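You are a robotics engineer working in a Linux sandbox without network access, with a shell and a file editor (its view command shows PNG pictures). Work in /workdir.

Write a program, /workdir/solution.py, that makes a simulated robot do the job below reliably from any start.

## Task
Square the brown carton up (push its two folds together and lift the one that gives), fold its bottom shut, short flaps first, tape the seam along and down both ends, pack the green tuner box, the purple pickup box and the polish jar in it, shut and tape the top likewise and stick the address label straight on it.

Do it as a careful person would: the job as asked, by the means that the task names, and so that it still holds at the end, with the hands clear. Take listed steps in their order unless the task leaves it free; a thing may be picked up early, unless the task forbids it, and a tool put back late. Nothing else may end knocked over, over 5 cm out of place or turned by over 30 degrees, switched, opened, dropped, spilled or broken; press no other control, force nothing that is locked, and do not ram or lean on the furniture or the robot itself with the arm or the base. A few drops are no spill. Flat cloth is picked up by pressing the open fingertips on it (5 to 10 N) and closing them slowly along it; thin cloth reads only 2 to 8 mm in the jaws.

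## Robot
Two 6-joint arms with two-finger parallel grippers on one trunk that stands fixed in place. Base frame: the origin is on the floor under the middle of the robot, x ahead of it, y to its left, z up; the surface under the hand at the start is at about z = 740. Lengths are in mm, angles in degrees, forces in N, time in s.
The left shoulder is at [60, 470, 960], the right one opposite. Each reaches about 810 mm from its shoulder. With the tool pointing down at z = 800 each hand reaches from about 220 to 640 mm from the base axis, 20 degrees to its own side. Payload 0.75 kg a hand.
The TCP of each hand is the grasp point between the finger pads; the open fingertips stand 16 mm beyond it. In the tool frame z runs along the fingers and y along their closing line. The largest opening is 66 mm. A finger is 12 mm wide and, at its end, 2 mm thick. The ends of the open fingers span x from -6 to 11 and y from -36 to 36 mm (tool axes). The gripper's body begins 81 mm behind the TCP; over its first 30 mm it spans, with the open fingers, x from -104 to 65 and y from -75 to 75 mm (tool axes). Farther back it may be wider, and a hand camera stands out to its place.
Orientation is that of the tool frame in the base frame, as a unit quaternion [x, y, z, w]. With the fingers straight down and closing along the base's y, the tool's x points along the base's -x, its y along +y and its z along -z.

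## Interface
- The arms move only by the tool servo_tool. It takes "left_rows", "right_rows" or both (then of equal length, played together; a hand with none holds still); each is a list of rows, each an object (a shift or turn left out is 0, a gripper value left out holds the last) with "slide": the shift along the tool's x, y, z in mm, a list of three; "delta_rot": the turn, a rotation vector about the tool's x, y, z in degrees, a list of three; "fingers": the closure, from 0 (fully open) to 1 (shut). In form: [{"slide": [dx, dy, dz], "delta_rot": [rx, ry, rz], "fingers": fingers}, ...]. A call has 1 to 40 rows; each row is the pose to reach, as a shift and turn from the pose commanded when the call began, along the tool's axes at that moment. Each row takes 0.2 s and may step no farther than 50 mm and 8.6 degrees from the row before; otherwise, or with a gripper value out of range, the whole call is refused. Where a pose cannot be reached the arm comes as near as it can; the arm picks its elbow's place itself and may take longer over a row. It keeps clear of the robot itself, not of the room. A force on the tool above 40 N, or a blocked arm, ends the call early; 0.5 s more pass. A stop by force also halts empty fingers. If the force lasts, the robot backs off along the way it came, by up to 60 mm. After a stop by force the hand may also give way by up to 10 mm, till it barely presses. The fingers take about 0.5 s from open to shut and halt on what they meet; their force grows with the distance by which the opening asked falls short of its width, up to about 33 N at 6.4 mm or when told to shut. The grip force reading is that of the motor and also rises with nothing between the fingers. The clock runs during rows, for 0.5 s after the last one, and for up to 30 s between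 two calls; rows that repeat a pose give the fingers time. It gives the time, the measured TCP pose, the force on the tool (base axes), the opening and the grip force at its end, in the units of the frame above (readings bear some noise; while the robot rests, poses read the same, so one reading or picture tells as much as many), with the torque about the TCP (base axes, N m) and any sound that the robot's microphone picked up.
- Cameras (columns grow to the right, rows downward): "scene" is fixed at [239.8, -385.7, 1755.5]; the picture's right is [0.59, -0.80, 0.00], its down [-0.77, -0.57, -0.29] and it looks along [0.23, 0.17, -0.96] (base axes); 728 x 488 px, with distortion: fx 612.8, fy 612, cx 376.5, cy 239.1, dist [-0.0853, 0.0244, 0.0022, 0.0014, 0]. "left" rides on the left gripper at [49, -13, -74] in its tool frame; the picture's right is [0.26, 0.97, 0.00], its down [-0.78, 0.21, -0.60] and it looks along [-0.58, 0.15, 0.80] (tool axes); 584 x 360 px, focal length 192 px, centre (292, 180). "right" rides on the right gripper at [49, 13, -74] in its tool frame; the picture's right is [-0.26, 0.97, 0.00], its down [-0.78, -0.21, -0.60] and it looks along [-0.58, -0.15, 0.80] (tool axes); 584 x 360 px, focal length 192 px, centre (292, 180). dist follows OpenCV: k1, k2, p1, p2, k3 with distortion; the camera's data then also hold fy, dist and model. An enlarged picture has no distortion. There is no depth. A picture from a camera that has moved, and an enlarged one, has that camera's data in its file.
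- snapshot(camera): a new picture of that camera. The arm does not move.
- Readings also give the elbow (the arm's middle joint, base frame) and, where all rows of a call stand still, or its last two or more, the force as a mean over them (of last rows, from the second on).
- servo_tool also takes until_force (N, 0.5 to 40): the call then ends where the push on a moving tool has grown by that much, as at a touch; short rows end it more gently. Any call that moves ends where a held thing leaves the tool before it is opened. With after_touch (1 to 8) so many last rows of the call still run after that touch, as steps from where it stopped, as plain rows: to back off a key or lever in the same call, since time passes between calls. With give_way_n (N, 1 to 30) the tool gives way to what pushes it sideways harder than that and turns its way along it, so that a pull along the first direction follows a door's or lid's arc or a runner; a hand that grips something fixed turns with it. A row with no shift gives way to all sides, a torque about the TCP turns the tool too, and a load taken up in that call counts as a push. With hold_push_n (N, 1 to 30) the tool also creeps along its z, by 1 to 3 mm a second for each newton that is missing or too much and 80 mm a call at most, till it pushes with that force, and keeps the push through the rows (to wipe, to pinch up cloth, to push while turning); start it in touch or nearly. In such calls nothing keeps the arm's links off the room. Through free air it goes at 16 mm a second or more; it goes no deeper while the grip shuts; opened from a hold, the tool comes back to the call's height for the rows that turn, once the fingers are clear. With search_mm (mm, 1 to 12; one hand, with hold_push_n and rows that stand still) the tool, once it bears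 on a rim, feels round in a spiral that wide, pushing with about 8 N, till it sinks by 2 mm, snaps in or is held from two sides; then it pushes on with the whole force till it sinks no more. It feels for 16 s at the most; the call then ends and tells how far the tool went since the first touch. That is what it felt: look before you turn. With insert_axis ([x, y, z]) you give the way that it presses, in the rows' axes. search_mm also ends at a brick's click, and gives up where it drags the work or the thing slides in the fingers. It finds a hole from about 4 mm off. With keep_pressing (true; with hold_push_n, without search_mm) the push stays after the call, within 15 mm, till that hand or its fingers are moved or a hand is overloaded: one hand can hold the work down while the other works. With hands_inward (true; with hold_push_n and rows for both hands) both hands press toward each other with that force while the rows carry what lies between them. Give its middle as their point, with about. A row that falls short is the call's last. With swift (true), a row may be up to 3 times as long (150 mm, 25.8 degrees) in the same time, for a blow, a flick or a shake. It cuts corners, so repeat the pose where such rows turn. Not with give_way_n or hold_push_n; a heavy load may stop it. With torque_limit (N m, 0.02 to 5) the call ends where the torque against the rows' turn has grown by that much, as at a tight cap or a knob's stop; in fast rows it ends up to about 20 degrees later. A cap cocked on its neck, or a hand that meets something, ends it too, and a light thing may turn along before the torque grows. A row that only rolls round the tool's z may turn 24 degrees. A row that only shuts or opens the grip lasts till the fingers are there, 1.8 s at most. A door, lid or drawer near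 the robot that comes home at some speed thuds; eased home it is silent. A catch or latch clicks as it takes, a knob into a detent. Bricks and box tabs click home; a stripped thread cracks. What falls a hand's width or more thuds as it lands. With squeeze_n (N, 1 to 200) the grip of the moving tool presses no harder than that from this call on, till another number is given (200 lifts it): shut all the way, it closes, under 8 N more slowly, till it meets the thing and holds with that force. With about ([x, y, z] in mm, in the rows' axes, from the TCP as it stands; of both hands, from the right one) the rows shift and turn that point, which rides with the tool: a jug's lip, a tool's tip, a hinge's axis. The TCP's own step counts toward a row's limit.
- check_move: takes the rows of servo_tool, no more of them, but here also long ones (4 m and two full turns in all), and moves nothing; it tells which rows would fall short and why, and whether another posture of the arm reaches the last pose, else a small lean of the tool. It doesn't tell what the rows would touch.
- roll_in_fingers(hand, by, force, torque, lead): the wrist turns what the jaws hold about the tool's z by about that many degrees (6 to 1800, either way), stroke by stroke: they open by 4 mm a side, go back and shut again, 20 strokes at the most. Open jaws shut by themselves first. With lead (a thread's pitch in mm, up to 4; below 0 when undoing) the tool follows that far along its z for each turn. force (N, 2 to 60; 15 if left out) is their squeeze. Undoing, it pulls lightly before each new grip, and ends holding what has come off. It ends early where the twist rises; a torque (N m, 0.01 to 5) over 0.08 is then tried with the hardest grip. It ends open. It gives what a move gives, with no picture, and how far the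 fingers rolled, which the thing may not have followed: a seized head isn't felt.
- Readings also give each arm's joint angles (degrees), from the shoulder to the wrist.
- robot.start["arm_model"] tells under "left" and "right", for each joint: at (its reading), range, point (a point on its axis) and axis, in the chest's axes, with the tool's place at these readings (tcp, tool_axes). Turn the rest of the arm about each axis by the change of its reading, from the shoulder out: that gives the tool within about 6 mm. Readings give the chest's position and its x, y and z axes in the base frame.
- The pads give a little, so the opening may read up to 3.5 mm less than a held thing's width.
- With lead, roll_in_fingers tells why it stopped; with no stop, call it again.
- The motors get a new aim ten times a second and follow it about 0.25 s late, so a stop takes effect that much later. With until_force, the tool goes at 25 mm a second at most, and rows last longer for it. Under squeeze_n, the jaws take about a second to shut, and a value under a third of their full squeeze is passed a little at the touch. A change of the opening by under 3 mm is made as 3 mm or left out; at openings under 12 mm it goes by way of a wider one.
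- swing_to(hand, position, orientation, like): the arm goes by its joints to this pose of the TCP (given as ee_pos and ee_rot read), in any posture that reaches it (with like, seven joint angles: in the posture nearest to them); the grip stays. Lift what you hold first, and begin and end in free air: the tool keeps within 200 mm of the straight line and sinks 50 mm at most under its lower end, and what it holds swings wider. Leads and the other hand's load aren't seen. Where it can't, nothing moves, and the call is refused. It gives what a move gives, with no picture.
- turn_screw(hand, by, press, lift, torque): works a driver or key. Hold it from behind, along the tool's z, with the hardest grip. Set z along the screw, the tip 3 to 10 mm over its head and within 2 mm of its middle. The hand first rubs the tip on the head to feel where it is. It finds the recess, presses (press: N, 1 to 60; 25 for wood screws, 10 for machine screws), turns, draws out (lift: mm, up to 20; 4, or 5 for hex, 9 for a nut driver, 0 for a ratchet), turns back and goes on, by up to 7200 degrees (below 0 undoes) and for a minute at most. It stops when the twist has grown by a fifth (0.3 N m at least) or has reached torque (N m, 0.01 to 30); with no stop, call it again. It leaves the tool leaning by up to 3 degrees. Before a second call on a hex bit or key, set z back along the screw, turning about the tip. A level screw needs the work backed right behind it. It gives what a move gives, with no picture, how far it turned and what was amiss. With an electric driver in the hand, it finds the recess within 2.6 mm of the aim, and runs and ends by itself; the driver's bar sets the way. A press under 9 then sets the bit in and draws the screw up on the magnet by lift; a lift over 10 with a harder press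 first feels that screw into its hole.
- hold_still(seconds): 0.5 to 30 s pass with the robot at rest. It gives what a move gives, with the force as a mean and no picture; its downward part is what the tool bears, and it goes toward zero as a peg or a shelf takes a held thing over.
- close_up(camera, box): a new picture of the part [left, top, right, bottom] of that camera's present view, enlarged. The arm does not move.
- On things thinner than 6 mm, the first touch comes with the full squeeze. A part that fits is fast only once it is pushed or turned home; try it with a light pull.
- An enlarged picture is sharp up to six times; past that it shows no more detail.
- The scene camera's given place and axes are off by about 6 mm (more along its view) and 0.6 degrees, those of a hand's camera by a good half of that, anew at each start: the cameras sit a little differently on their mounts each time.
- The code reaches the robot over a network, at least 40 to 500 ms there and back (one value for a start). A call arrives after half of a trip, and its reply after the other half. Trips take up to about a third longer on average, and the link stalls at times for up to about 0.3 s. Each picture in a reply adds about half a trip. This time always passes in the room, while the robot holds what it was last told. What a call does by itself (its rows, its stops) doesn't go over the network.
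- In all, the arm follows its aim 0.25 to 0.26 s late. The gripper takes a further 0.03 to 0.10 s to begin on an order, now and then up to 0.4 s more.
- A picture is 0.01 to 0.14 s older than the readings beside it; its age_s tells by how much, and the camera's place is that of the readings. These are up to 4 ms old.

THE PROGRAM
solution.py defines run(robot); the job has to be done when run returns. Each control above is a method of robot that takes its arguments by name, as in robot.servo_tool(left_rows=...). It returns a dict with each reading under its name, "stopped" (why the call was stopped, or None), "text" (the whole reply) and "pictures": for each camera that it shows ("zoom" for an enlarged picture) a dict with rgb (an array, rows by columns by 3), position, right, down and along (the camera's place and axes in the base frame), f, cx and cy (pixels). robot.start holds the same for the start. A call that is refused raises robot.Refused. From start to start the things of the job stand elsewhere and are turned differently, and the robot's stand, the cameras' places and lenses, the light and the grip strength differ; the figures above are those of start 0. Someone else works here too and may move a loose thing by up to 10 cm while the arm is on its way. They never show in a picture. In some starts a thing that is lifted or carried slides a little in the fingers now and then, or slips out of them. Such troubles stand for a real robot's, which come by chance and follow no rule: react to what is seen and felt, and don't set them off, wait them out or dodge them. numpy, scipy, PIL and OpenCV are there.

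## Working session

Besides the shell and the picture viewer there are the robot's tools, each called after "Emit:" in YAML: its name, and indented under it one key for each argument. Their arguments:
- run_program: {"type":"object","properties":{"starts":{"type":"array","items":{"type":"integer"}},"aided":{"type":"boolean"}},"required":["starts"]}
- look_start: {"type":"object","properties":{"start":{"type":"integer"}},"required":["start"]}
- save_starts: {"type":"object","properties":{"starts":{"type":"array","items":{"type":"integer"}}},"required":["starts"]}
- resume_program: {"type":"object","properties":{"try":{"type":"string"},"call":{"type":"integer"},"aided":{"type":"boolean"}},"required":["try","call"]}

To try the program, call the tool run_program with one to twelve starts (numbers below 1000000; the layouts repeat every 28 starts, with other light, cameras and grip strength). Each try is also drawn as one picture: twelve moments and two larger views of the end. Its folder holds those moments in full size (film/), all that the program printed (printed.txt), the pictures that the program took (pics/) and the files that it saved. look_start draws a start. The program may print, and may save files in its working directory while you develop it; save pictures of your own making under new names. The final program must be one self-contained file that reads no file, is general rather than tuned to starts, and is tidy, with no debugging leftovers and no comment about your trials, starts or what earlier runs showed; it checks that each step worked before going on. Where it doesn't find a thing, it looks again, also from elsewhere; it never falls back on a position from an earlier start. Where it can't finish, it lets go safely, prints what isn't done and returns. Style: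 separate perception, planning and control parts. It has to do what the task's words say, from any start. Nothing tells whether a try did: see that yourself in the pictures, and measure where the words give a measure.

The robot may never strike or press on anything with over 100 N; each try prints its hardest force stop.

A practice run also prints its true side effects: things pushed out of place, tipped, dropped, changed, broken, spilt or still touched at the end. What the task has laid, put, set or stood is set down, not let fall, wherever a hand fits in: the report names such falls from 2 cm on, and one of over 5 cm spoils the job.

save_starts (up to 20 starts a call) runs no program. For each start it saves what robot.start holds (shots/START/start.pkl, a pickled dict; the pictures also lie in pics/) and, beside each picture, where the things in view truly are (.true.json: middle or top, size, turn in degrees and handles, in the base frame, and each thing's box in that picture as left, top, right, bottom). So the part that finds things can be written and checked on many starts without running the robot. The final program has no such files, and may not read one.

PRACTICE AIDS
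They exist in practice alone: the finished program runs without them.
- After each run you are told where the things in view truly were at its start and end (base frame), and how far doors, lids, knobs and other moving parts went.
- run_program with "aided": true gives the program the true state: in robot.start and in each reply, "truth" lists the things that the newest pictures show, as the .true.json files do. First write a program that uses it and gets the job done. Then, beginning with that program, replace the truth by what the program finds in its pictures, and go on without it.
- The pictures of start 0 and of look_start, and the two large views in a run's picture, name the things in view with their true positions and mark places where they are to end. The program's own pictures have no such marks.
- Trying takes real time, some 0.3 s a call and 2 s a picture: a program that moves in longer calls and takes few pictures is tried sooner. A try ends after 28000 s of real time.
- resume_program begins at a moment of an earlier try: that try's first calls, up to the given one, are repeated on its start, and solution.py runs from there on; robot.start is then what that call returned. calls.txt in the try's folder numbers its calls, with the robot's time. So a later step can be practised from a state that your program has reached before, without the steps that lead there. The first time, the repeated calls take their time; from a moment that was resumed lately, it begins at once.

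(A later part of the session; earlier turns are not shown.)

```bash
cd /workdir; cat dev/plan.py dev/job.py
```

```text
def grasps_of(name):
    """Tool poses on a thing that is to be packed, in its frame, each with what speaks against it."""
    jar = name == 'polish jar'
    return [(pose((along, 0, 26 + 0.3 * abs(lean)), rz(turn) @ ry(tilt) @ rot(X, lean) @ aim(-Z, Y)), abs(tilt) / 200 + abs(lean) / 40 + abs(along) / 150)
            for turn in range(0, 360, 20 if jar else 180) for tilt in (-30, -15, 0, 15, 30)
            for lean in ((0,) if jar else (-10, -5, 0, 5, 10)) for along in ((0,) if jar else (-28, 0, 28))]


def item_points(name):
    length, width, height = ITEMS[name]
    return lattice(np.linspace(-length / 2, length / 2, 5), (-width / 2, width / 2), (0, height))


def way_up(hand, T, held, blocks):
    """Poses that lift a thing, first out from under whatever stands too near."""
    ways = [[shifted(T, (*side, z)) for z in (12, 85)] for side in [(0, 0)] + [25 * direction(a)[:2] for a in range(0, 360, 45)]]
    return max(ways, key=lambda way: min(min(b.distance(apply(way[0], held)).min() for b in blocks), 12) + min(ease(hand, way), 10))


def above(T, height=105.0):
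    """The pose from which a hand comes down to a grasp."""
    return shifted(T, height * unit(Z - T[:3, 2]))


def pick_cost(hand, T, blocks):
    return strain(hand, [above(T), T]) + shortfall(clearance(line(above(T), T), blocks), 14, 3)


def jaws_level(R):
    """The nearest tool axes in which the jaws close on the level."""
    y = unit(R[:, 1] * (1, 1, 0))
    return aim(R[:, 2] - y * (y @ R[:, 2]), y)


def stop_pose(F, azimuth, lean, flip):
    """The left hand's shut fingers on the table, as a stop for the flat carton's left fold."""
    way = direction(azimuth)
    return F @ tip_pose((-30, 131, 1), aim(leaning(way, lean), -way) @ rz(flip)) @ pose((-5, 0, 0))


def notch_pose(F, corner, preload=0.0, rise=0.0):
    """The right hand, open, with its lower fingertip in the lying carton's right fold."""
    R = aim(leaning(Y, 25), Y)
    tip = vec(-25, preload - LENGTH / 2, 2 + rise) + WIDTH * (rot(X, -corner) @ -Y)
    return F @ pose(tip - R @ vec(0, -33, 16), R)


def lying(F, corner):
    return Carton((*F[:2, 3], heading(F[:, 0]), corner, 0, 0, 0, 0))


def edge_points(solids):
    return np.vstack([np.linspace(s[i], s[j], 9) for s in solids for i, j in ((0, 3), (0, 4), (0, 2), (0, 1), (7, 6), (7, 5), (7, 3))])


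def room_for(carton, blocks):
    points = edge_points(carton.solids)
    return min(b.distance(points).min() for b in blocks)


OVERBENT = 136.0


def plan_squaring(F, blocks):
    """How the left hand stands, and how far the carton has to go to the right before it is bent past square."""
    wall = Block(F @ pose((0, 100, 100)), (274, 42, 160))

    def stop_cost(way):
        T = stop_pose(F, *way)
        return (pick_cost('left', T, blocks) + shortfall(wall.distance(apply(T, BODY)).min(), 10, 2)
                + abs(way[0] + 90) / 100 + abs(way[1] - 42) / 50)

    def slide_cost(slide):
        moved = F @ pose((0, 11 - slide, 0))
        return (shortfall(room_for(lying(moved, OVERBENT + 3), blocks), 20, 8) + slide / 200
                + strain('right', [notch_pose(moved, a) for a in (90, 115, OVERBENT)]))

    way = best([(a, lean, flip) for a in (-105, -90, -75, -60, -45) for lean in (42, 48, 54) for flip in (180, 0)], stop_cost, 'stop the carton')
    return way, best((0, 30, 50, 70, 90, 110), slide_cost, 'square the carton')


def tipped(F, W, angle):
    """The frame in the middle of the carton, turned as the lying one's base, while it is tipped up from F and taken to W."""
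    share = min(1.0, angle / 60)
    share *= share * (3 - 2 * share)
    a, late = np.radians(angle), np.radians(max(angle, 60))
    ahead = share * (88.5 * np.sin(late) - 136.5 * np.cos(late) - 88.5)
    height = 136.5 * np.sin(a) + 88.5 * np.cos(a) + 2 * np.sin(2 * a) + min(2, angle / 3)
    return blend(F, W, share) @ pose((ahead, 0, height), ry(angle))


def tipping_pose(F, W, angle, grasp, back=0.0, turn=0.0):
    """A hand on a short bottom flap; grasp gives its side, the offset along it, the fingers' slope and their roll."""
    side, offset, slope, roll = grasp
    return tipped(F, W, angle) @ pose((-108 - back, side * (LENGTH + CARD) / 2, offset), level(0, slope + turn, roll))


def tipping_path(F, W, grasp):
    return ([tipping_pose(F, W, 0, grasp, 50)] + [tipping_pose(F, W, a, grasp) for a in range(0, 91, 10)]
            + [tipping_pose(F, W, 90, grasp, 25, -10), tipping_pose(F, W, 90, grasp, 52, -20)])


def standing(spot, z=Carton.BOTTOM_UP):
    return Carton((*spot, 90, 0, 0, 0, 0), z)


def plan_tipping(F, blocks):
    """Where the right hand stands the carton up, and by which grasp."""
    def cost(option):
        spot, grasp = option
        path = tipping_path(F, place(*spot), grasp)
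        return (shortfall(max(ease('right', path, 0), ease('right', path, 1)), 20, 3) + shortfall(clearance(path, blocks + [TOP], 46), 20, 5)
                + shortfall(room[spot], 40, 20) + abs(spot[1] + 150) / 500 + abs(spot[2] - 45) / 200)

    room = {spot: room_for(standing(spot), blocks) for spot in ((390, -170, 40), (390, -230, 40), (390, -230, 20), (360, -230, 40), (350, -230, 20))}
    grasps = [(side, offset, slope, 0) for side in (1, -1) for offset in (-20, 15, 50) for slope in (5, 12, 20, 28)]
    return best([(spot, grasp) for spot in room for grasp in grasps], cost, 'stand the carton up', 8)


def on_flap(H, angle, height, along=0.0):
    """A point on the outside of a flap that is folded in by this angle."""
    return apply(H @ pose(R=rot(X, -angle)), (along, -CARD / 2, height))


def flap_pose(H, grasp, angle, turn, opening=CARD, height=62.0):
    """A hand astride a flap, the outer fingertip on it; grasp gives the place along the hinge, the lean along it and the roll."""
    along, lean, roll = grasp
    R = H[:3, :3] @ rot(X, -turn) @ rot(Y, lean) @ aim(-Z, Y) @ rz(roll)
    return pose(on_flap(H, angle, height, along) + opening / 2 * (H[:3, :3] @ rot(X, -turn) @ Y) - 16 * R[:, 2], R)


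def fold_stages(pinched, end):
    """Rows of flap angle, hand's turn, opening and height that go on from a pinch: the jaws open, and one finger pushes."""
    opening = [(pinched + 2, pinched, 10, 62), (pinched + 5, pinched - 2, 17, 61), (pinched + 9, pinched - 5, 24, 60)]
    return opening + [(a, np.interp(a, (pinched + 13, 85), (pinched - 9, 0)), 30, 58) for a in np.linspace(pinched + 13, end, 9)]


def upright_flap(carton, side):
    return Block(carton.hinge(side) @ pose((0, 0, FLAP / 2)), (LENGTH, CARD, FLAP))


def short_fold_cost(hand, carton, side, grasp, end, blocks):
    H = carton.hinge(side)
    path = [flap_pose(H, grasp, 0, 0, height=107)] + [flap_pose(H, grasp, a, a) for a in (0, 16, 32, 48)]
    path += [flap_pose(H, grasp, *row) for row in fold_stages(48, end)[3::2]]
    return (strain(hand, path) + shortfall(clearance(path[3:], [upright_flap(carton, s) for s in ('front', 'back')], 30), 10, 3)
            + shortfall(clearance(path, blocks, 30), 30, 10) + abs(grasp[1]) / 60)


SHORT_FOLDS = [(hand, (along, lean, roll)) for hand in HANDS for along in (-20, -10, 0, 10, 20) for lean in (-15, 0, 15) for roll in (0, 180)]


def from_right(U, point, lean=35.0, azimuth=0.0):
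    """The right hand with its fingertips at a point over the carton, coming from the right end."""
    return U @ tip_pose(point, rz(azimuth) @ aim(leaning(X, lean), -Y))


def from_left(U, point, lean=45.0, azimuth=0.0):
    return U @ tip_pose(point, rz(azimuth) @ aim(leaning(-X, lean), -Y))


def low_pinch(H, angle, height=-4.0, along=80.0):
    """The left hand on the back flap, down at its hinge, so that the inner finger keeps the short flap down."""
    return H @ pose(R=rot(X, -angle)) @ tip_pose((along, 0, height), aim(leaning(-X, 45), -Y))


def front_push(carton, angle, lean=30.0, azimuth=-60.0):
    """The right hand's shut fingers on the outside of the front flap."""
    R = carton.seam[:3, :3] @ rz(azimuth) @ aim(leaning(X, lean), -Y)
    return tip_pose(on_flap(carton.hinge('front'), angle, np.interp(angle, (0, 90), (64, 54)), 50), R)


GUN_GRASP = pose((-80, -22.5, -3), ry(-29.5) @ np.diag([1.0, -1, -1]))


def gun_pose(U, x, z, lean, y=0.0):
    """The tool pose that has the gun's roller at a point by the seam, its handle leaning toward the left end."""
    down = -(ry(lean) @ Z)
    R = np.column_stack([down, np.cross(Y, down), Y])
    return U @ pose(vec(x, y, z) - R @ ROLLER, R) @ GUN_GRASP
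OVERVIEWS = {'left': [((440, 150), -30, 65, 480), ((430, -230), -75, 48, 600), ((430, -230), -50, 45, 520, -50),
                      ((430, -230), -100, 42, 570, 40), ((430, -230), -75, 45, 520, 150), ((430, -120), -50, 65, 480, -110)],
             'right': [((430, -230), 20, 60, 520), ((430, -230), 75, 45, 520), ((430, -230), -15, 48, 480, -20),
                       ((430, -230), 40, 75, 470, -60), ((430, -230), 50, 52, 470, 140), ((440, -560), -10, 65, 480)]}
REGIONS = {'flat carton': ((430, -140), (200, 220)), 'tape gun': ((480, -570), (220, 260)), 'label feeder': ((570, 110), (220, 230))}
STORE = ((-95, 0), (0, 0), (90, 0))


class Job:
    """The steps of the job, and what is known between them."""

    def __init__(self, robot):
        self.rig = Rig(robot)
        self.sight = Sight(self.rig)
        self.things = dict(things_of_the_job(), carton=Carton())
        self.fixed = [Block(pose((600, 0, 780)), (900, 2400, 100)), Block(pose((760, -150, 880)), (400, 700, 280))]
        self.held = dict.fromkeys(HANDS)
        self.work = (430, -150, 45)

    @property
    def carton(self):
        return self.things['carton']

    def blocks(self, *without):
        return self.fixed + [b for name, t in self.things.items() if t.values is not None and name not in without for b in t.blocks]

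    def travel(self, hand, T, fingers=None, then=(), without=()):
        """Takes a hand round the obstacles to a pose from which it can go on through the poses in then."""
        rig, other = self.rig, HANDS[hand == 'left']
        path = [T] + route(T, then, 60, 15)
        flip = int(min(ease(hand, path, 1), 12) > min(ease(hand, path, 0), 12) + 2)
        qs = postures(hand, T)
        if not qs or margin(qs[flip]) < 0:
            raise Trouble('the %s hand cannot reach' % hand)
        blocks = self.blocks(*without) + arm_blocks(other, rig.arm[other].q)
        rig.drive({hand: way_round(hand, rig.arm[hand].want, qs[flip], blocks, held=self.held[hand])},
                  None if fingers is None else {hand: fingers}, push={hand: np.zeros(3)})
        if not rig.arm[hand].in_step and not rig.reply['stopped']:
            rig.swing(hand, qs[flip])

    def holds(self, hand, width):
        return max(width - 6, 0.8) < self.rig.arm[hand].width < width + 4

    def rest(self, hand):
        self.travel(hand, pose((290, 430 * SIDE[hand], 1010), level(0, 90)))

    def look_at(self, hand, point, distance=330.0, turn=0.0):
        """A picture of a point, from as steeply above as the arm can."""
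        blocks = self.blocks()
        options = [(looking(hand, point, bearing(hand, point) + turn + t, down, d), abs(down - 62) / 60 + abs(t) / 90 + (d - distance) / 400)
                   for t in (0, -20, 20) for down in (75, 62, 50, 40) for d in distance + vec(0, 70, 150, 250)]
        T, _ = best(options, lambda o: o[1] + strain(hand, o[:1]) + shortfall(clearance(o[:1], blocks), 40, 30), 'look')
        self.travel(hand, T)
        return self.sight.view(hand)

    def look_for(self, hand, thing, middle, reach):
        """Looks for a thing from several sides."""
        views = []
        for turn, distance in ((0, 380), (35, 420), (-35, 420), (0, 520)):
            views += [self.look_at(hand, (*middle, thing.z), distance, turn)]
            if locate(views[-1:], thing, middle, reach) or locate(views + [self.sight.view('scene')], thing, middle, reach):
                return
        raise Trouble('the %s is not to be seen' % thing.name)

    def survey(self):
        """Finds the things, and with them how far the arms' readings are off."""
        views, carton = [], self.things['flat carton']
        for i in range(len(OVERVIEWS['left'])):
            for hand in HANDS:
                point, *way = OVERVIEWS[hand][i]
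                self.travel(hand, looking(hand, (*point, TABLE), *way), fingers=float(i not in (0, 5)))
            views += [self.sight.view(camera) for camera in HANDS + ('scene',) * (i in (0, 5))]
        open_views = views[:2] + views[-3:-1]
        carton.values, _ = search(views, carton, *REGIONS[carton.name])
        if self.sight.calibrate([carton], views, open_views, (40, 30, 24, 16, 10, 6, 4)) < 0.6:
            raise Trouble('the flat carton is not to be seen')
        regions = {name: REGIONS.get(name, ((410, 130), (220, 260))) for name in ('tape gun', 'label feeder', *ITEMS)}
        found = [self.things[name] for name, region in regions.items() if locate(views, self.things[name], *region)]
        self.sight.calibrate([carton] + found, views, open_views, (6, 4, 3, 3))
        for name, region in regions.items():
            if self.things[name].values is None:
                self.look_for('right' if name == 'tape gun' else 'left', self.things[name], *region)
        self.fixed = [standing_block(carton.frame @ pose((390, -30, 0)), (300, 640, 275))]
        self.things['carton'], carton.values = lying(carton.frame, 2.0), None

    def pick(self, hand, thing, options):
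        """Takes up a thing that is to be packed, by one of the grasps offered; gives the grasp."""
        rig = self.rig
        for _ in range(6):
            blocks = self.blocks(thing.name)
            before = thing.frame
            grasp, _ = best(options(), lambda g: pick_cost(hand, before @ g[0], blocks) + g[1], 'reach the ' + thing.name)
            self.travel(hand, above(before @ grasp), 0, [before @ grasp])
            if not locate([self.sight.view(hand)], thing, thing.values[:2], 25):
                self.look_for(hand, thing, thing.values[:2], 150)
                continue
            if len(thing.turns) > 1:
                thing.values[2] = heading(before[:, 0]) + wrapped(thing.values[2] - heading(before[:, 0]), 180)
            if gap(before, thing.frame)[0] > 20 or gap(before, thing.frame)[1] > 15:
                continue
            T = thing.frame @ grasp
            rig.move(hand, above(T, 45), mm=20)
            rig.move(hand, T, mm=12)
            if not rig.reply['stopped'] and rig.arm[hand].lag[2] > -8:
                rig.grip(hand, 1)
                self.held[hand] = apply(inv(grasp), item_points(thing.name))
                rig.move(hand, *way_up(hand, T, self.held[hand], blocks), mm=15)
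                if self.holds(hand, ITEMS[thing.name][1]):
                    return grasp
                rig.move(hand, T, mm=15)
                rig.grip(hand, 0)
                self.held[hand] = None
            rig.move(hand, above(T))
        raise Trouble('the %s could not be taken up' % thing.name)

    def put(self, hand, thing, T):
        """Sets the held thing down from above and lets go."""
        rig = self.rig
        rig.trim(hand)
        rig.move(hand, shifted(T, 12 * Z), mm=20)
        rig.move(hand, shifted(T, -2 * Z), mm=5)
        rig.grip(hand, 0)
        rig.arm[hand].bias[:] = 0
        self.held[hand] = None

    def clear_table(self):
        """Sets the things that are to be packed on the robot's platform, where both hands reach them."""
        rig, waiting = self.rig, list(ITEMS)
        for spot in STORE:
            room = {name: min(pick_cost('left', self.things[name].frame @ g, self.blocks(name)) + cost for g, cost in grasps_of(name))
                    for name in waiting}
            thing = self.things[min(room, key=room.get)]
            grasp = self.pick('left', thing, lambda: grasps_of(thing.name))
            upright = pose(grasp[:3, 3], jaws_level(grasp[:3, :3]))
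            turns = [t - heading(grasp[:3, 1]) for t in (0, 180)]
            turn = best(turns, lambda t: strain('left', [shifted(place(*spot, t, SHELF) @ upright, z * Z) for z in (60, 0)]), 'reach the platform')
            T = place(*spot, turn, SHELF) @ upright
            self.travel('left', shifted(T, 60 * Z), then=[T], without=[thing.name])
            self.put('left', thing, T)
            rig.move('left', shifted(T, 60 * Z))
            thing.values, thing.z = vec(*spot, turn), SHELF
            waiting.remove(thing.name)

    def watch(self, *hands):
        """Takes hands out of the way, to where they see the carton from their own side."""
        middle, blocks = self.carton.frame[:3, 3], self.blocks()
        for hand in hands:
            options = [(looking(hand, middle, -SIDE[hand] * azimuth, down, distance), abs(azimuth - 80) / 50 + abs(down - 42) / 30 + abs(distance - 500) / 200)
                       for azimuth in (65, 80, 95) for down in (32, 42, 52) for distance in (440, 500, 560)]
            T, _ = best(options, lambda o: o[1] + strain(hand, o[:1]) + shortfall(clearance(o[:1], blocks), 60, 30), 'watch the carton')
            self.travel(hand, T)

    def see_carton(self, flaps=3.0, others=()):
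        """Finds the carton anew, and tells whether it is where it was thought to be; others are what else it may be like."""
        before = self.carton
        for attempt in range(3):
            if attempt == 1:
                self.watch(*HANDS)
            views = [self.look_at(h, before.frame[:3, 3], 450) if attempt == 2 else self.sight.view(h) for h in HANDS] + [self.sight.view('scene')]
            carton, agreement = fit_carton(views, before, flaps)
            if agreement < 0.7:
                guess = max((search_carton(views, c, 144, 35) for c in (before, *others)), key=lambda c: brown_area(views, c))
                carton, agreement = max([(carton, agreement), fit_carton(views, guess, flaps)], key=lambda pair: pair[1])
            if agreement > 0.55:
                self.things['carton'] = carton
                shift, turn = gap(carton.frame, before.frame)
                return attempt == 0 and shift < 20 and turn < 10
        raise Trouble('the carton is not to be seen')

    def slide_flat(self, F):
        """Presses on the flat carton and slides it to this place."""
        rig, here = self.rig, self.carton.base
        grasps = [pose((0, -85, 26), level(a, 90)) for a in range(0, 360, 30)]
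        grasp = best(grasps, lambda g: strain('right', [above(here @ g), here @ g, F @ g]), 'slide the carton')
        self.watch('left')
        self.travel('right', above(here @ grasp), 0, [here @ grasp])
        if self.see_carton():
            rig.move('right', shifted(here @ grasp, 10 * Z), mm=20)
            rig.touch('right', -Z, 24, 3)
            height = rig.goal('right')[2, 3] - (here @ grasp)[2, 3]
            rig.move('right', shifted(here @ grasp, height * Z), push=-3 * Z)
            show('pressed','right')
            rig.move('right', shifted(F @ grasp, height * Z), mm=8, deg=2)
            show('slid','right')
            rig.move('right', shifted(F @ grasp, 20 * Z), above(F @ grasp), push=0 * Z)
            self.carton.values[:3] = lying(F, 0).values[:3]

    def lift_fold(self):
        """Pushes the lying carton's folds together, lifts the right one, and bends the corners past square so that they stay."""
        rig, corner = self.rig, self.carton.values[3]
        corner = corner if corner > 9 else 2.0
        way, slide = plan_squaring(self.carton.base, self.blocks('carton'))
        print('plan',way,slide)
        stop = stop_pose(self.carton.base, *way)
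        self.travel('left', shifted(stop, 60 * Z), 1, [stop])
        self.travel('right', notch_pose(self.carton.base, corner, -14, 70), 0)
        if not self.see_carton():
            return
        F = self.carton.base
        rig.both(shifted(stop_pose(F, *way), 12 * Z), notch_pose(F, corner, -14, 10), mm=15)
        if not rig.touch('left', -Z, 30, 6):
            raise Trouble('the left hand does not find the table')
        rise = 0.0
        if corner < 9:
            rig.touch('right', -Z, 30, 2.5, 2)
            rise = rig.at('right')[2, 3] - notch_pose(F, corner)[2, 3] + 1
        show('down')
        rig.move('right', notch_pose(F, corner, -14, rise))
        if rig.touch('right', F[:3, 1], 60, 4):
            F = F @ pose((0, (rig.at('right') - notch_pose(F, corner))[:3, 3] @ F[:3, 1], 0), None) @ pose((0, 0, 0))
            show('met'); print('rise %.1f shift %.1f'%(rise,(F-self.carton.base)[:3,3]@F[:3,1])); truth()
            for lo,hi in ((corner+2,21),(22,91)):
                rig.play({'right': [notch_pose(F, a, np.interp(a, (4, 8, 20, 90), (8, 13, 8, 4)), rise + np.interp(a, (60, 90), (0, -3)))
                                for a in np.arange(lo, hi, 2.0)]}); show('lifted'); truth()
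            if slide:
                rig.move('left', shifted(rig.at('left'), 3 * Z))
                rig.both(*(shifted(rig.goal(h), -slide * F[:3, 1]) for h in HANDS), mm=8)
                F = F @ pose((0, -slide, 0))
            rig.move('left', shifted(rig.goal('left'), 12 * F[:3, 1] + 20 * Z), mm=15)
            self.things['carton'] = lying(F, 90.0)
            self.watch('left'); truth('slid')
            rig.play({'right': [notch_pose(F, a, 4, rise - 3) for a in np.linspace(90, OVERBENT, 16)]}); show('over','right'); truth()
            rig.play({'right': [notch_pose(F, a, 4, rise + 2) for a in np.linspace(OVERBENT, 84, 14)]})
        rig.move('right', shifted(rig.goal('right'), 70 * Z - 20 * F[:3, 1]), mm=15)

    def square_up(self):
        for _ in range(5):
            self.lift_fold()
            self.watch('right', 'left')
            self.see_carton(others=[lying(self.carton.base, a) for a in (2, 25, 50, 70, 90)])
            if self.carton.values[3] > 72:
                return
        raise Trouble('the carton would not open')

    def stand_up(self):
        """Takes the squared carton by a short flap and stands it on the work place, its bottom up."""
        rig = self.rig
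        for _ in range(5):
            hand, (spot, grasp) = 'right', plan_tipping(self.carton.base, self.blocks('carton'))
            W = place(*spot)
            print('plan',spot,grasp)
            path = tipping_path(self.carton.base, W, grasp)
            self.travel(hand, shifted(path[0], 90 * Z), 0.3, path)
            if not self.see_carton():
                continue
            F, corner = self.carton.base, self.carton.values[3]
            lean = -(grasp[1] + 88.5) / np.tan(np.radians(corner)) * F[:3, 1]
            rig.move(hand, *(shifted(tipping_pose(F, W, 0, grasp, back), lean) for back in (42, 0)), mm=12)
            rig.grip(hand, 1); show('pinched',hand)
            if self.holds(hand, CARD):
                rig.move(hand, tipping_pose(F, W, 0, grasp), mm=6)
                rig.play({hand: [tipping_pose(F, W, a, grasp) for a in np.arange(2.5, 91, 2.5)]}); show('up',hand); truth()
                self.things['carton'] = Carton((*spot, 88, 0, 0, 0, 0), Carton.BOTTOM_UP)
            rig.grip(hand, 0.3)
            rig.move(hand, *(path[:1] if self.carton.z == Carton.LYING else path[-2:]), mm=12)
            self.watch(hand)
            self.see_carton(others=[lying(blend(F, W, k), 88) for k in (0, 1)])
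            if self.carton.z == Carton.BOTTOM_UP:
                return
        raise Trouble('the carton could not be stood up')

    def fold_short(self, side, end):
        """Pinches a short flap, bends it in, and pushes it on so far that it stays bent."""
        rig = self.rig
        for _ in range(4):
            blocks = self.blocks('carton')
            hand, grasp = best(SHORT_FOLDS, lambda o: short_fold_cost(o[0], self.carton, side, o[1], end, blocks), 'fold a short flap', 8)
            print('plan',side,hand,grasp)
            H = self.carton.hinge(side)
            self.watch(HANDS[hand == 'left'])
            self.travel(hand, flap_pose(H, grasp, 0, 0, height=135), 0.3, [flap_pose(H, grasp, a, a) for a in (0, 48)])
            if not self.see_carton():
                continue
            H = self.carton.hinge(side)
            rig.move(hand, *(flap_pose(H, grasp, 0, 0, height=h) for h in (105, 62)), mm=12)
            rig.grip(hand, 1); show('pinched',hand)
            if self.holds(hand, CARD):
                rig.play({hand: [flap_pose(H, grasp, a, a) for a in np.linspace(6, 48, 8)]}, loose=True); truth('48')
                rows = fold_stages(48, end)
                rig.play({hand: [flap_pose(H, grasp, *row) for row in rows]}, {hand: [1, 0.77, 0.66, 0.545]}, loose=True); show('end',hand); truth()
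                rig.move(hand, flap_pose(H, grasp, 90, 0, 30, 58), shifted(flap_pose(H, grasp, 90, 0, 30, 58), 115 * Z), mm=20)
                self.carton.values[4 + SIDES.index(side)] = end - 54
                return
            rig.grip(hand, 0.3)
            rig.move(hand, flap_pose(H, grasp, 0, 0, height=135))
        raise Trouble('the %s flap could not be folded' % side)
```

```bash
cd /workdir; cat dev/eye.py dev/find.py
```

```text
ERRORS = {'left': vec(1.5, 1, 1, 3, 3, 3, 2.5, 2.5, 5, 0.3, 0.3, 0.3), 'scene': vec(5, 5, 12, 0.6, 0.6, 0.6)}
ERRORS['right'] = ERRORS['left']

# Weights on log(red/green), log(blue/green) and log(green), each less the table's; then the values for 'not' and 'surely'.
COLOURS = {'brown': ((1, -1, 0), 0.07, 0.33), 'red': ((1, 0.3, 0), 0.3, 0.7), 'dark': ((0, 0.5, -1), 0.2, 0.7),
           'white': ((-0.5, 0.5, 1), 0.05, 0.45), 'green tuner box': ((-1, -0.3, 0), 0.1, 0.3),
           'purple pickup box': ((1.3, 1, 0), 0.14, 0.36), 'polish jar': ((-1.2, -1, 0), 0.2, 0.6)}


def hull(points):
    return cv2.convexHull(points.astype(np.float32), returnPoints=False).ravel()


def sample(image, px, outside=0.0):
    px = px.astype(np.float32).reshape(len(px), -1, 2)
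    return cv2.remap(image, px[..., 0], px[..., 1], cv2.INTER_LINEAR, borderMode=cv2.BORDER_CONSTANT, borderValue=outside)


class View:
    """A picture, with what is known of the camera that took it."""

    def __init__(self, camera, picture, read, optics):
        self.camera, self.read, self.optics = camera, read, optics
        rgb = np.ascontiguousarray(picture['rgb'][..., :3])
        self.f = vec(picture['f'], picture.get('fy', picture['f']))
        self.middle = vec(picture['cx'], picture['cy']) - 0.5
        if np.any(picture.get('dist', 0)):
            K = np.array([[self.f[0], 0, self.middle[0]], [0, self.f[1], self.middle[1]], [0, 0, 1]])
            rgb = cv2.undistort(rgb, K, np.array(picture['dist'], float))
        self.rgb = rgb
        axes = Rotation.from_matrix(np.column_stack([picture[k] for k in ('right', 'down', 'along')])).as_matrix()
        self.mount = pose(picture['position'], axes)
        if camera in HANDS:
            self.mount = inv(forward(camera, read)) @ self.mount
        light = np.log(cv2.GaussianBlur(rgb.astype(np.float32), (0, 0), 0.7) + 6)
        self.tones = np.dstack([light[..., 0] - light[..., 1], light[..., 2] - light[..., 1], light[..., 1]])
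        self.hidden = np.zeros(rgb.shape[:2], np.uint8)
        self.scores = {}

    def pose(self, error=None):
        e = self.optics.error[self.camera] if error is None else error
        T = self.mount @ pose(e[-6:-3], from_rotvec(e[-3:]))
        return T if self.read is None else forward(self.camera, self.read + e[:6]) @ T

    def from_tool(self):
        """The same picture, for things that are given in the tool frame."""
        view = copy.copy(self)
        view.read, view.hidden = None, np.zeros_like(self.hidden)
        return view

    def project(self, points, T=None):
        T = self.pose() if T is None else T
        P = (np.asarray(points, float) - T[:3, 3]) @ T[:3, :3]
        return P[..., :2] / np.maximum(P[..., 2:], 8.0) * self.f + self.middle

    def lift(self, px, z):
        """The points at the height z that these pixels show."""
        T = self.pose()
        rays = np.column_stack([(px - self.middle) / self.f, np.ones(len(px))]) @ T[:3, :3].T
        return T[:3, 3] + rays * ((z - T[2, 3]) / np.minimum(rays[:, 2], -1e-3))[:, None]

    def cover(self, solids, T=None):
        T = self.pose() if T is None else T
        mask = np.zeros(self.rgb.shape[:2], np.uint8)
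        for solid in solids:
            if ((solid - T[:3, 3]) @ T[:3, 2]).max() > 8:
                px = np.clip(self.project(solid, T), -20000, 20000)
                cv2.fillConvexPoly(mask, np.round(px[hull(px)] * 8).astype(np.int32), 1, shift=3)
        return mask

    def hide(self, solids, rim=5):
        self.hidden |= cv2.dilate(self.cover(solids), np.ones((2 * rim + 1,) * 2, np.uint8))

    def hide_robot(self, solids):
        """Hides the dark pixels where these solids may be."""
        self.hide(solids, 9)
        maybe, self.hidden = self.hidden, self.hidden.copy()
        dark = cv2.dilate((self.score('dark') > 0.5).astype(np.uint8), np.ones((5, 5), np.uint8))
        self.hidden = maybe & dark

    def table_tones(self):
        px = self.project(lattice(np.arange(400, 620, 8), np.arange(-750, 380, 8), (TABLE,)))
        tones = sample(self.tones, px)[:, 0][sample(self.hidden, px, 1)[:, 0] == 0]
        if len(tones) < 100:
            tones = self.tones[self.hidden == 0]
        tones = tones[tones[:, 2] > np.percentile(tones[:, 2], 80) - 0.45]
        warm = tones[:, 0] - tones[:, 1]
        return np.median(tones[np.abs(warm - np.percentile(warm, 30)) < 0.08], axis=0)

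    def score(self, colour):
        """For each pixel, from 0 to 1, how surely it has this colour."""
        if colour not in self.scores:
            if 'table' not in self.scores:
                here = self.table_tones()
                self.scores['table'] = np.append(self.optics.cast.setdefault(self.camera, here[:2]), here[2])
            weights, none, sure = COLOURS[colour]
            tones = self.tones - self.scores['table']
            s = np.clip((tones @ vec(*weights) - none) / (sure - none), 0, 1).astype(np.float32)
            if colour == 'purple pickup box':
                s *= np.clip((np.minimum(tones[..., 0] + 0.02, tones[..., 1] - 0.02)) / 0.08, 0, 1).astype(np.float32)
            if colour in ITEMS or colour == 'white':
                s = cv2.morphologyEx(s, cv2.MORPH_CLOSE, np.ones((3, 3), np.uint8))
                filled = np.zeros(s.shape, np.uint8)
                for contour in cv2.findContours((s > 0.6).astype(np.uint8), cv2.RETR_EXTERNAL, cv2.CHAIN_APPROX_SIMPLE)[0]:
                    cv2.fillConvexPoly(filled, cv2.convexHull(contour), 1)
                s = np.maximum(s, cv2.erode(filled, np.ones((3, 3), np.uint8)))
            self.scores[colour] = s
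        return self.scores[colour]

    def outline(self, solids, T, step=4.0):
        """Points on the outline of some convex solids: two corners' numbers, the share of the second, and the outward normal."""
        corners, first, rows = np.vstack(solids), 0, []
        px, depth = self.project(corners, T), (corners - T[:3, 3]) @ T[:3, 2]
        for solid in solids:
            ring = first + hull(px[first:first + len(solid)])
            centre = px[ring].mean(0)
            first += len(solid)
            for a, b in zip(ring, np.roll(ring, -1)):
                d = px[b] - px[a]
                length = np.hypot(*d)
                if min(depth[a], depth[b]) > 20 and length > 1.0:
                    n = vec(d[1], -d[0]) / length
                    count = int(np.clip(length / step + 0.5, 1, 60))
                    rows += [(a, b, (i + 0.5) / count, *(n if n @ (px[a] - centre) > 0 else -n)) for i in range(count)]
        rows = np.array(rows).reshape(-1, 5)
        ends, share, normals = rows[:, :2].astype(int), rows[:, 2:3], rows[:, 3:]
        if not len(rows):
            return ends, share, normals
        at = self.project(between(corners, ends, share), T)
        blocked = self.cover(solids, T) | self.hidden
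        keep = (sample(blocked, at + 2 * normals, 1) + sample(blocked, at + 4 * normals, 1) + sample(self.hidden, at - 2 * normals, 1))[:, 0] == 0
        return ends[keep], share[keep], normals[keep]

    def edges(self, colour, at, normals, reach):
        """How far along each normal the colour ends, and whether it plainly does."""
        ts = np.arange(-reach - 1, reach + 1.01, 0.5)
        px = at[:, None] + ts[None, :, None] * normals[:, None]
        w, score = max(1.5, reach / 5) * normals[:, None], self.score(colour)
        fall = sample(score, px - w) - sample(score, px + w) + 0.5 * (sample(score, px - 2 * w) - sample(score, px + 2 * w))
        fall *= (sample(self.hidden, px - 2 * w, 1) + sample(self.hidden, px + 2 * w, 1)) == 0
        best = np.argmax(fall * np.exp(-0.5 * (ts / reach) ** 2), axis=1)
        peak = fall[np.arange(len(at)), best]
        weights = np.maximum(fall - 0.6 * peak[:, None], 0) * (np.abs(ts - ts[best][:, None]) <= max(3, reach / 2.5)) + 1e-9
        shift = (weights * ts).sum(1) / weights.sum(1)
        if reach <= 4:
            for _ in range(2):
                tones = sample(self.tones, at[:, None] + (shift[:, None] + np.arange(-3, 3.1, 0.5))[..., None] * normals[:, None])
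                level = np.exp(tones[..., 2]) if colour in ('dark', 'white') else tones @ vec(*COLOURS[colour][0])
                inside, outside = level[:, :2].mean(1, keepdims=True), level[:, -2:].mean(1, keepdims=True)
                share = np.clip((level[:, 2:-2] - outside) / (inside - outside + 1e-9), -0.2, 1.2)
                shift = shift + np.clip(4.5 * (share.mean(1) - 0.5), -1, 1)
        return shift, peak > 0.45


def between(corners, ends, share):
    return corners[ends[:, 0]] * (1 - share) + corners[ends[:, 1]] * share


class Optics:
    """What has been learnt of the cameras: the errors of their places, and their colour casts."""

    def __init__(self):
        self.error = {c: np.zeros(len(spread)) for c, spread in ERRORS.items()}
        self.cast = {}


class Model:
    """A thing in some views: parts(values) gives its solids by colour; the values are expected within spread."""

    def __init__(self, parts, values, spread, views):
        self.parts, self.views = parts, views
        self.values, self.spread = np.array(values, float), np.array(spread, float)
        self.expected = self.values.copy()
        self.agreement, self.seen = 0.0, 0

    def measure(self, reach, calibrate):
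        """For each view: how far the edges lie off the outline, and how that changes with the values and the camera's errors."""
        variants = [self.parts(v) for v in [self.values] + list(self.values + 0.05 * np.eye(len(self.values)))]
        good = total = 0
        for view in self.views:
            T, error = view.pose(), view.optics.error[view.camera]
            moved = [view.pose(error + 0.05 * e) for e in np.eye(len(error))] if calibrate else []
            for colour, solids in variants[0].items():
                ends, share, normals = view.outline(solids, T)
                if len(ends):
                    points = between(np.vstack(solids), ends, share)
                    at = view.project(points, T)
                    shift, plain = view.edges(colour, at, normals, reach)
                    good, total = good + np.sum(plain & (np.abs(shift) < 2)), total + len(at)
                    others = [view.project(between(np.vstack(v[colour]), ends, share), T) for v in variants[1:]]
                    others += [view.project(points, M) for M in moved]
                    yield view.camera, shift[plain], ((np.array(others) - at) * normals).sum(2).T[plain] / 0.05
        self.agreement, self.seen = good / max(total, 1), int(good)


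def fit(models, reaches=(24, 16, 10, 6, 4, 3, 3), optics=None):
    """Moves the models, and the cameras of the optics if given, till the outlines lie on the colours' edges."""
    cameras = list(ERRORS) if optics else []
    blocks = [m.values for m in models] + [optics.error[c] for c in cameras]
    starts = np.cumsum([0] + [len(b) for b in blocks])
    spread = np.concatenate([m.spread for m in models] + [ERRORS[c] for c in cameras])
    expected = np.concatenate([m.expected for m in models] + [0 * ERRORS[c] for c in cameras])
    for reach in reaches:
        J, r = [np.zeros((0, len(spread)))], [np.zeros(0)]
        for i, model in enumerate(models):
            for camera, shift, change in model.measure(reach, bool(optics)):
                columns = [i] + ([len(models) + cameras.index(camera)] if optics else [])
                J.append(np.zeros((len(shift), len(spread))))
                J[-1][:, np.concatenate([np.arange(starts[k], starts[k + 1]) for k in columns])] = change
                r.append(shift)
        J, r, step = np.vstack(J), np.concatenate(r), np.zeros(len(spread))
        for scale in (reach, reach / 2, reach / 4, reach / 4):
            w = 1 / (1 + ((r - J @ step) / scale) ** 2) ** 2 / (0.8 * reach) ** 2
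            step = np.linalg.solve(J.T @ (J * w[:, None]) + np.diag(spread ** -2.0),
                                   J.T @ (w * r) + (expected - np.concatenate(blocks)) / spread ** 2)
        for block, first in zip(blocks, starts):
            block += step[first:first + len(block)]
def fingertip_parts(_):
    """The ends of the open fingers, in the tool frame."""
    return {'dark': [np.vstack([lattice((-1 - 0.16 * d, 10.4 + 0.223 * d), [k * (33 + w) for w in (0, 0.6 + 0.38 * d)], (15.1 - d,))
                                for d in (0, 36)]) for k in (-1, 1)]}


class Thing:
    """A thing on a level surface: its solids by colour, patches that give it away from above, and how it may be turned.

    A patch is (colour, height, size, middle); values are x, y and the turn of the thing's frame.
    """

    def __init__(self, name, solids, patches, turns, boxes):
        self.name, self.solids, self.patches, self.turns, self.boxes = name, solids, patches, turns, boxes
        self.values, self.z = None, TABLE

    @property
    def frame(self):
        return place(*self.values, self.z)

    @property
    def blocks(self):
        return [standing_block(self.frame @ pose((*middle, 0)), size) for size, middle in self.boxes]

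    def parts(self, values):
        return {colour: [apply(place(*values, self.z), s) for s in solids] for colour, solids in self.solids.items()}


def packed_thing(name):
    size = ITEMS[name]
    return Thing(name, {name: item_solids(name, pose())}, [(name, size[2] / 2, np.add(size[:2], 6), (0, 0))],
                 (0,) if name == 'polish jar' else range(0, 180, 10), [(size, (0, 0))])


def things_of_the_job():
    flat = carton_solids(lying_frame(0, 0, 0, 2.0), 2.0, (0,) * 4, (0,) * 4)
    things = [Thing('flat carton', {'brown': [s - TABLE * Z for s in flat]}, [('brown', 8, (274, 412), (0, -85))],
                    range(-40, 41, 5), [((274, 414, 14), (0, -85))]),
              Thing('tape gun', {'red': [HANDLE + 29 * Z], 'brown': [ROLL + 29 * Z]},
                    [('red', 35, (129, 26), (-125, -24)), ('brown', 35, (96, 96), (0, 0))], range(-70, 71, 7),
                    [((108, 108, 58), (0, 0)), ((140, 26, 48), (-124, -23)), ((70, 60, 58), (85, -46))]),
              Thing('label feeder', {'white': [cuboid(LABEL, (-60, 0, FEEDER[2]))]},
                    [('white', FEEDER[2], LABEL[:2], (-60, 0)), ('dark', 50, (110, 120), (10, 0))], range(-60, 61, 8),
                    [(FEEDER, (0, 0)), ((46, 76, 77), (-60, 0))])]
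    return {t.name: t for t in things + [packed_thing(name) for name in ITEMS]}


def search(views, thing, middle, reach, cell=4.0):
    """Where, within reach of the middle, the views best show the thing's patches; and how well, up to 1."""
    half = int(np.ceil(max(np.hypot(*(np.abs(m) + np.divide(s, 2))) for _, _, s, m in thing.patches) / cell)) + 5
    xs, ys = (c + cell * np.arange(-half - int(r / cell), half + int(r / cell) + 1) for c, r in zip(middle, np.broadcast_to(reach, 2)))
    grid = np.dstack(np.meshgrid(xs, ys, indexing='ij'))
    maps = []
    for colour, height, _, _ in thing.patches:
        points = np.dstack([grid, np.full(grid.shape[:2], thing.z + height)])
        total, weight = np.zeros((2, *grid.shape[:2]), np.float32)
        for view in views:
            px = view.project(points)
            seen = sample(view.hidden, px, 1) == 0
            total += seen * (2 * sample(view.score(colour), px) - 1)
            weight += seen
        maps.append(total / (weight + 0.05))
    local, found = cell * np.dstack(np.meshgrid(*[np.arange(-half, half + 1)] * 2, indexing='ij')), []
    for turn in thing.turns:
        match = 0
        for evidence, (_, _, size, centre) in zip(maps, thing.patches):
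            out = (np.abs(local @ rz(turn)[:2, :2] - centre) - np.divide(size, 2)).max(2)
            inside, ring = out < 0, (out > 2) & (out < 18)
            match = match + cv2.matchTemplate(evidence, (inside / inside.sum() - ring / ring.sum()).astype(np.float32), cv2.TM_CCORR)
        i, j = np.unravel_index(np.argmax(match), match.shape)
        found.append((float(match[i, j]) / 2 / len(maps), xs[i + half], ys[j + half], turn))
    quality, *values = max(found)
    return np.array(values, float), quality


def locate(views, thing, middle, reach):
    """Finds a thing near the middle and notes its place; tells whether it did."""
    values, quality = search(views, thing, middle, reach)
    if quality < 0.22:
        return False
    model = Model(thing.parts, values, (20, 20, 20 if len(thing.turns) > 1 else 0.01), views)
    fit([model], (12, 8, 5, 4, 3, 3))
    if model.agreement < 0.4 or model.seen < 15:
        return False
    thing.values = model.values
    return True


def brown_area(views, carton):
    """How much of a carton's outline, in mm², the views show to be brown, less what they show not to be."""
    total = 0.0
    for view in views:
        scale = np.linalg.norm(view.pose()[:3, 3] - carton.frame[:3, 3]) / view.f[0]
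        total += scale ** 2 * (2 * view.score('brown') - 1)[(view.cover(carton.solids) > 0) & (view.hidden == 0)].sum()
    return total


def search_carton(views, guess, reach, turn):
    """The guess, shifted and turned so that it lies on brown in all the views."""
    shifts = lattice(*[np.arange(-reach, reach + 1, 12.0)] * 2, (0,))
    found = []
    for angle in np.arange(-turn, turn + 1, 7.0):
        carton = Carton(guess.values + np.eye(8)[2] * angle, guess.z)
        points = np.vstack([[0.8 * p + 0.2 * s.mean(0) for p in s[[0, 3, 5, 6]]] for s in carton.solids])
        match = 0
        for view in views:
            px = view.project(points + shifts[:, None])
            match = match + np.where(sample(view.hidden, px, 1) > 0, 0.7, sample(view.score('brown'), px)).mean(1)
        for i in np.argsort(-match)[:3]:
            found.append(Carton(carton.values + np.append(shifts[i], np.zeros(5)), guess.z))
    return max(found, key=lambda c: brown_area(views, c))


def fit_carton(views, guess, flaps=3.0):
    """The carton that best matches the views, near a guess whose flaps' angles are known that well; and how well it does."""
    lying = guess.z == Carton.LYING
    model = Model(guess.parts, guess.values, [25, 25, 10, 15 if lying else 4 if guess.z == Carton.BOTTOM_UP else 1, *np.broadcast_to(flaps, 4)], views)
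    fit([model], (20, 14, 9, 6, 4, 3, 3))
    return Carton(model.values, guess.z), model.agreement if model.seen > 40 else 0.0


class Sight:
    """Takes pictures, and learns from the first ones how far the cameras and the joints' readings are off."""

    def __init__(self, rig):
        self.rig, self.optics = rig, Optics()

    def view(self, camera):
        rig, solids = self.rig, []
        picture = rig.robot.snapshot(camera=camera)['pictures'][camera]
        view = View(camera, picture, rig.arm[camera].read if camera in HANDS else None, self.optics)
        for hand, arm in rig.arm.items():
            solids += [column(hand).corners]
            if hand == camera:
                solids += [apply(arm.at, np.vstack([finger_points(arm.width, k), lattice((-26, 28), [k * (arm.width / 2 + w) for w in (0, 40)], (-36, -64))]))
                           for k in (-1, 1)]
            else:
                solids += [b.corners for b in arm_blocks(hand, arm.q)]
        view.hide_robot(solids)
        if camera in HANDS:
            view.hidden[300:] = 1
        return view

    def calibrate(self, things, views, open_views, reaches):
        """Fits the things' places, the cameras' errors and the joints' offsets together."""
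        fingers = Model(fingertip_parts, (), (), [v.from_tool() for v in open_views])
        fit([fingers], (12, 12, 8, 8, 6, 4), self.optics)
        models = [Model(t.parts, t.values, (200, 200, 40), views) for t in things]
        fit([fingers] + models, reaches, self.optics)
        for thing, model in zip(things, models):
            thing.values = model.values
        for hand, arm in self.rig.arm.items():
            arm.want = arm.want - arm.offset + self.optics.error[hand][:6]
            arm.offset = self.optics.error[hand][:6].copy()
        return models[0].agreement
```

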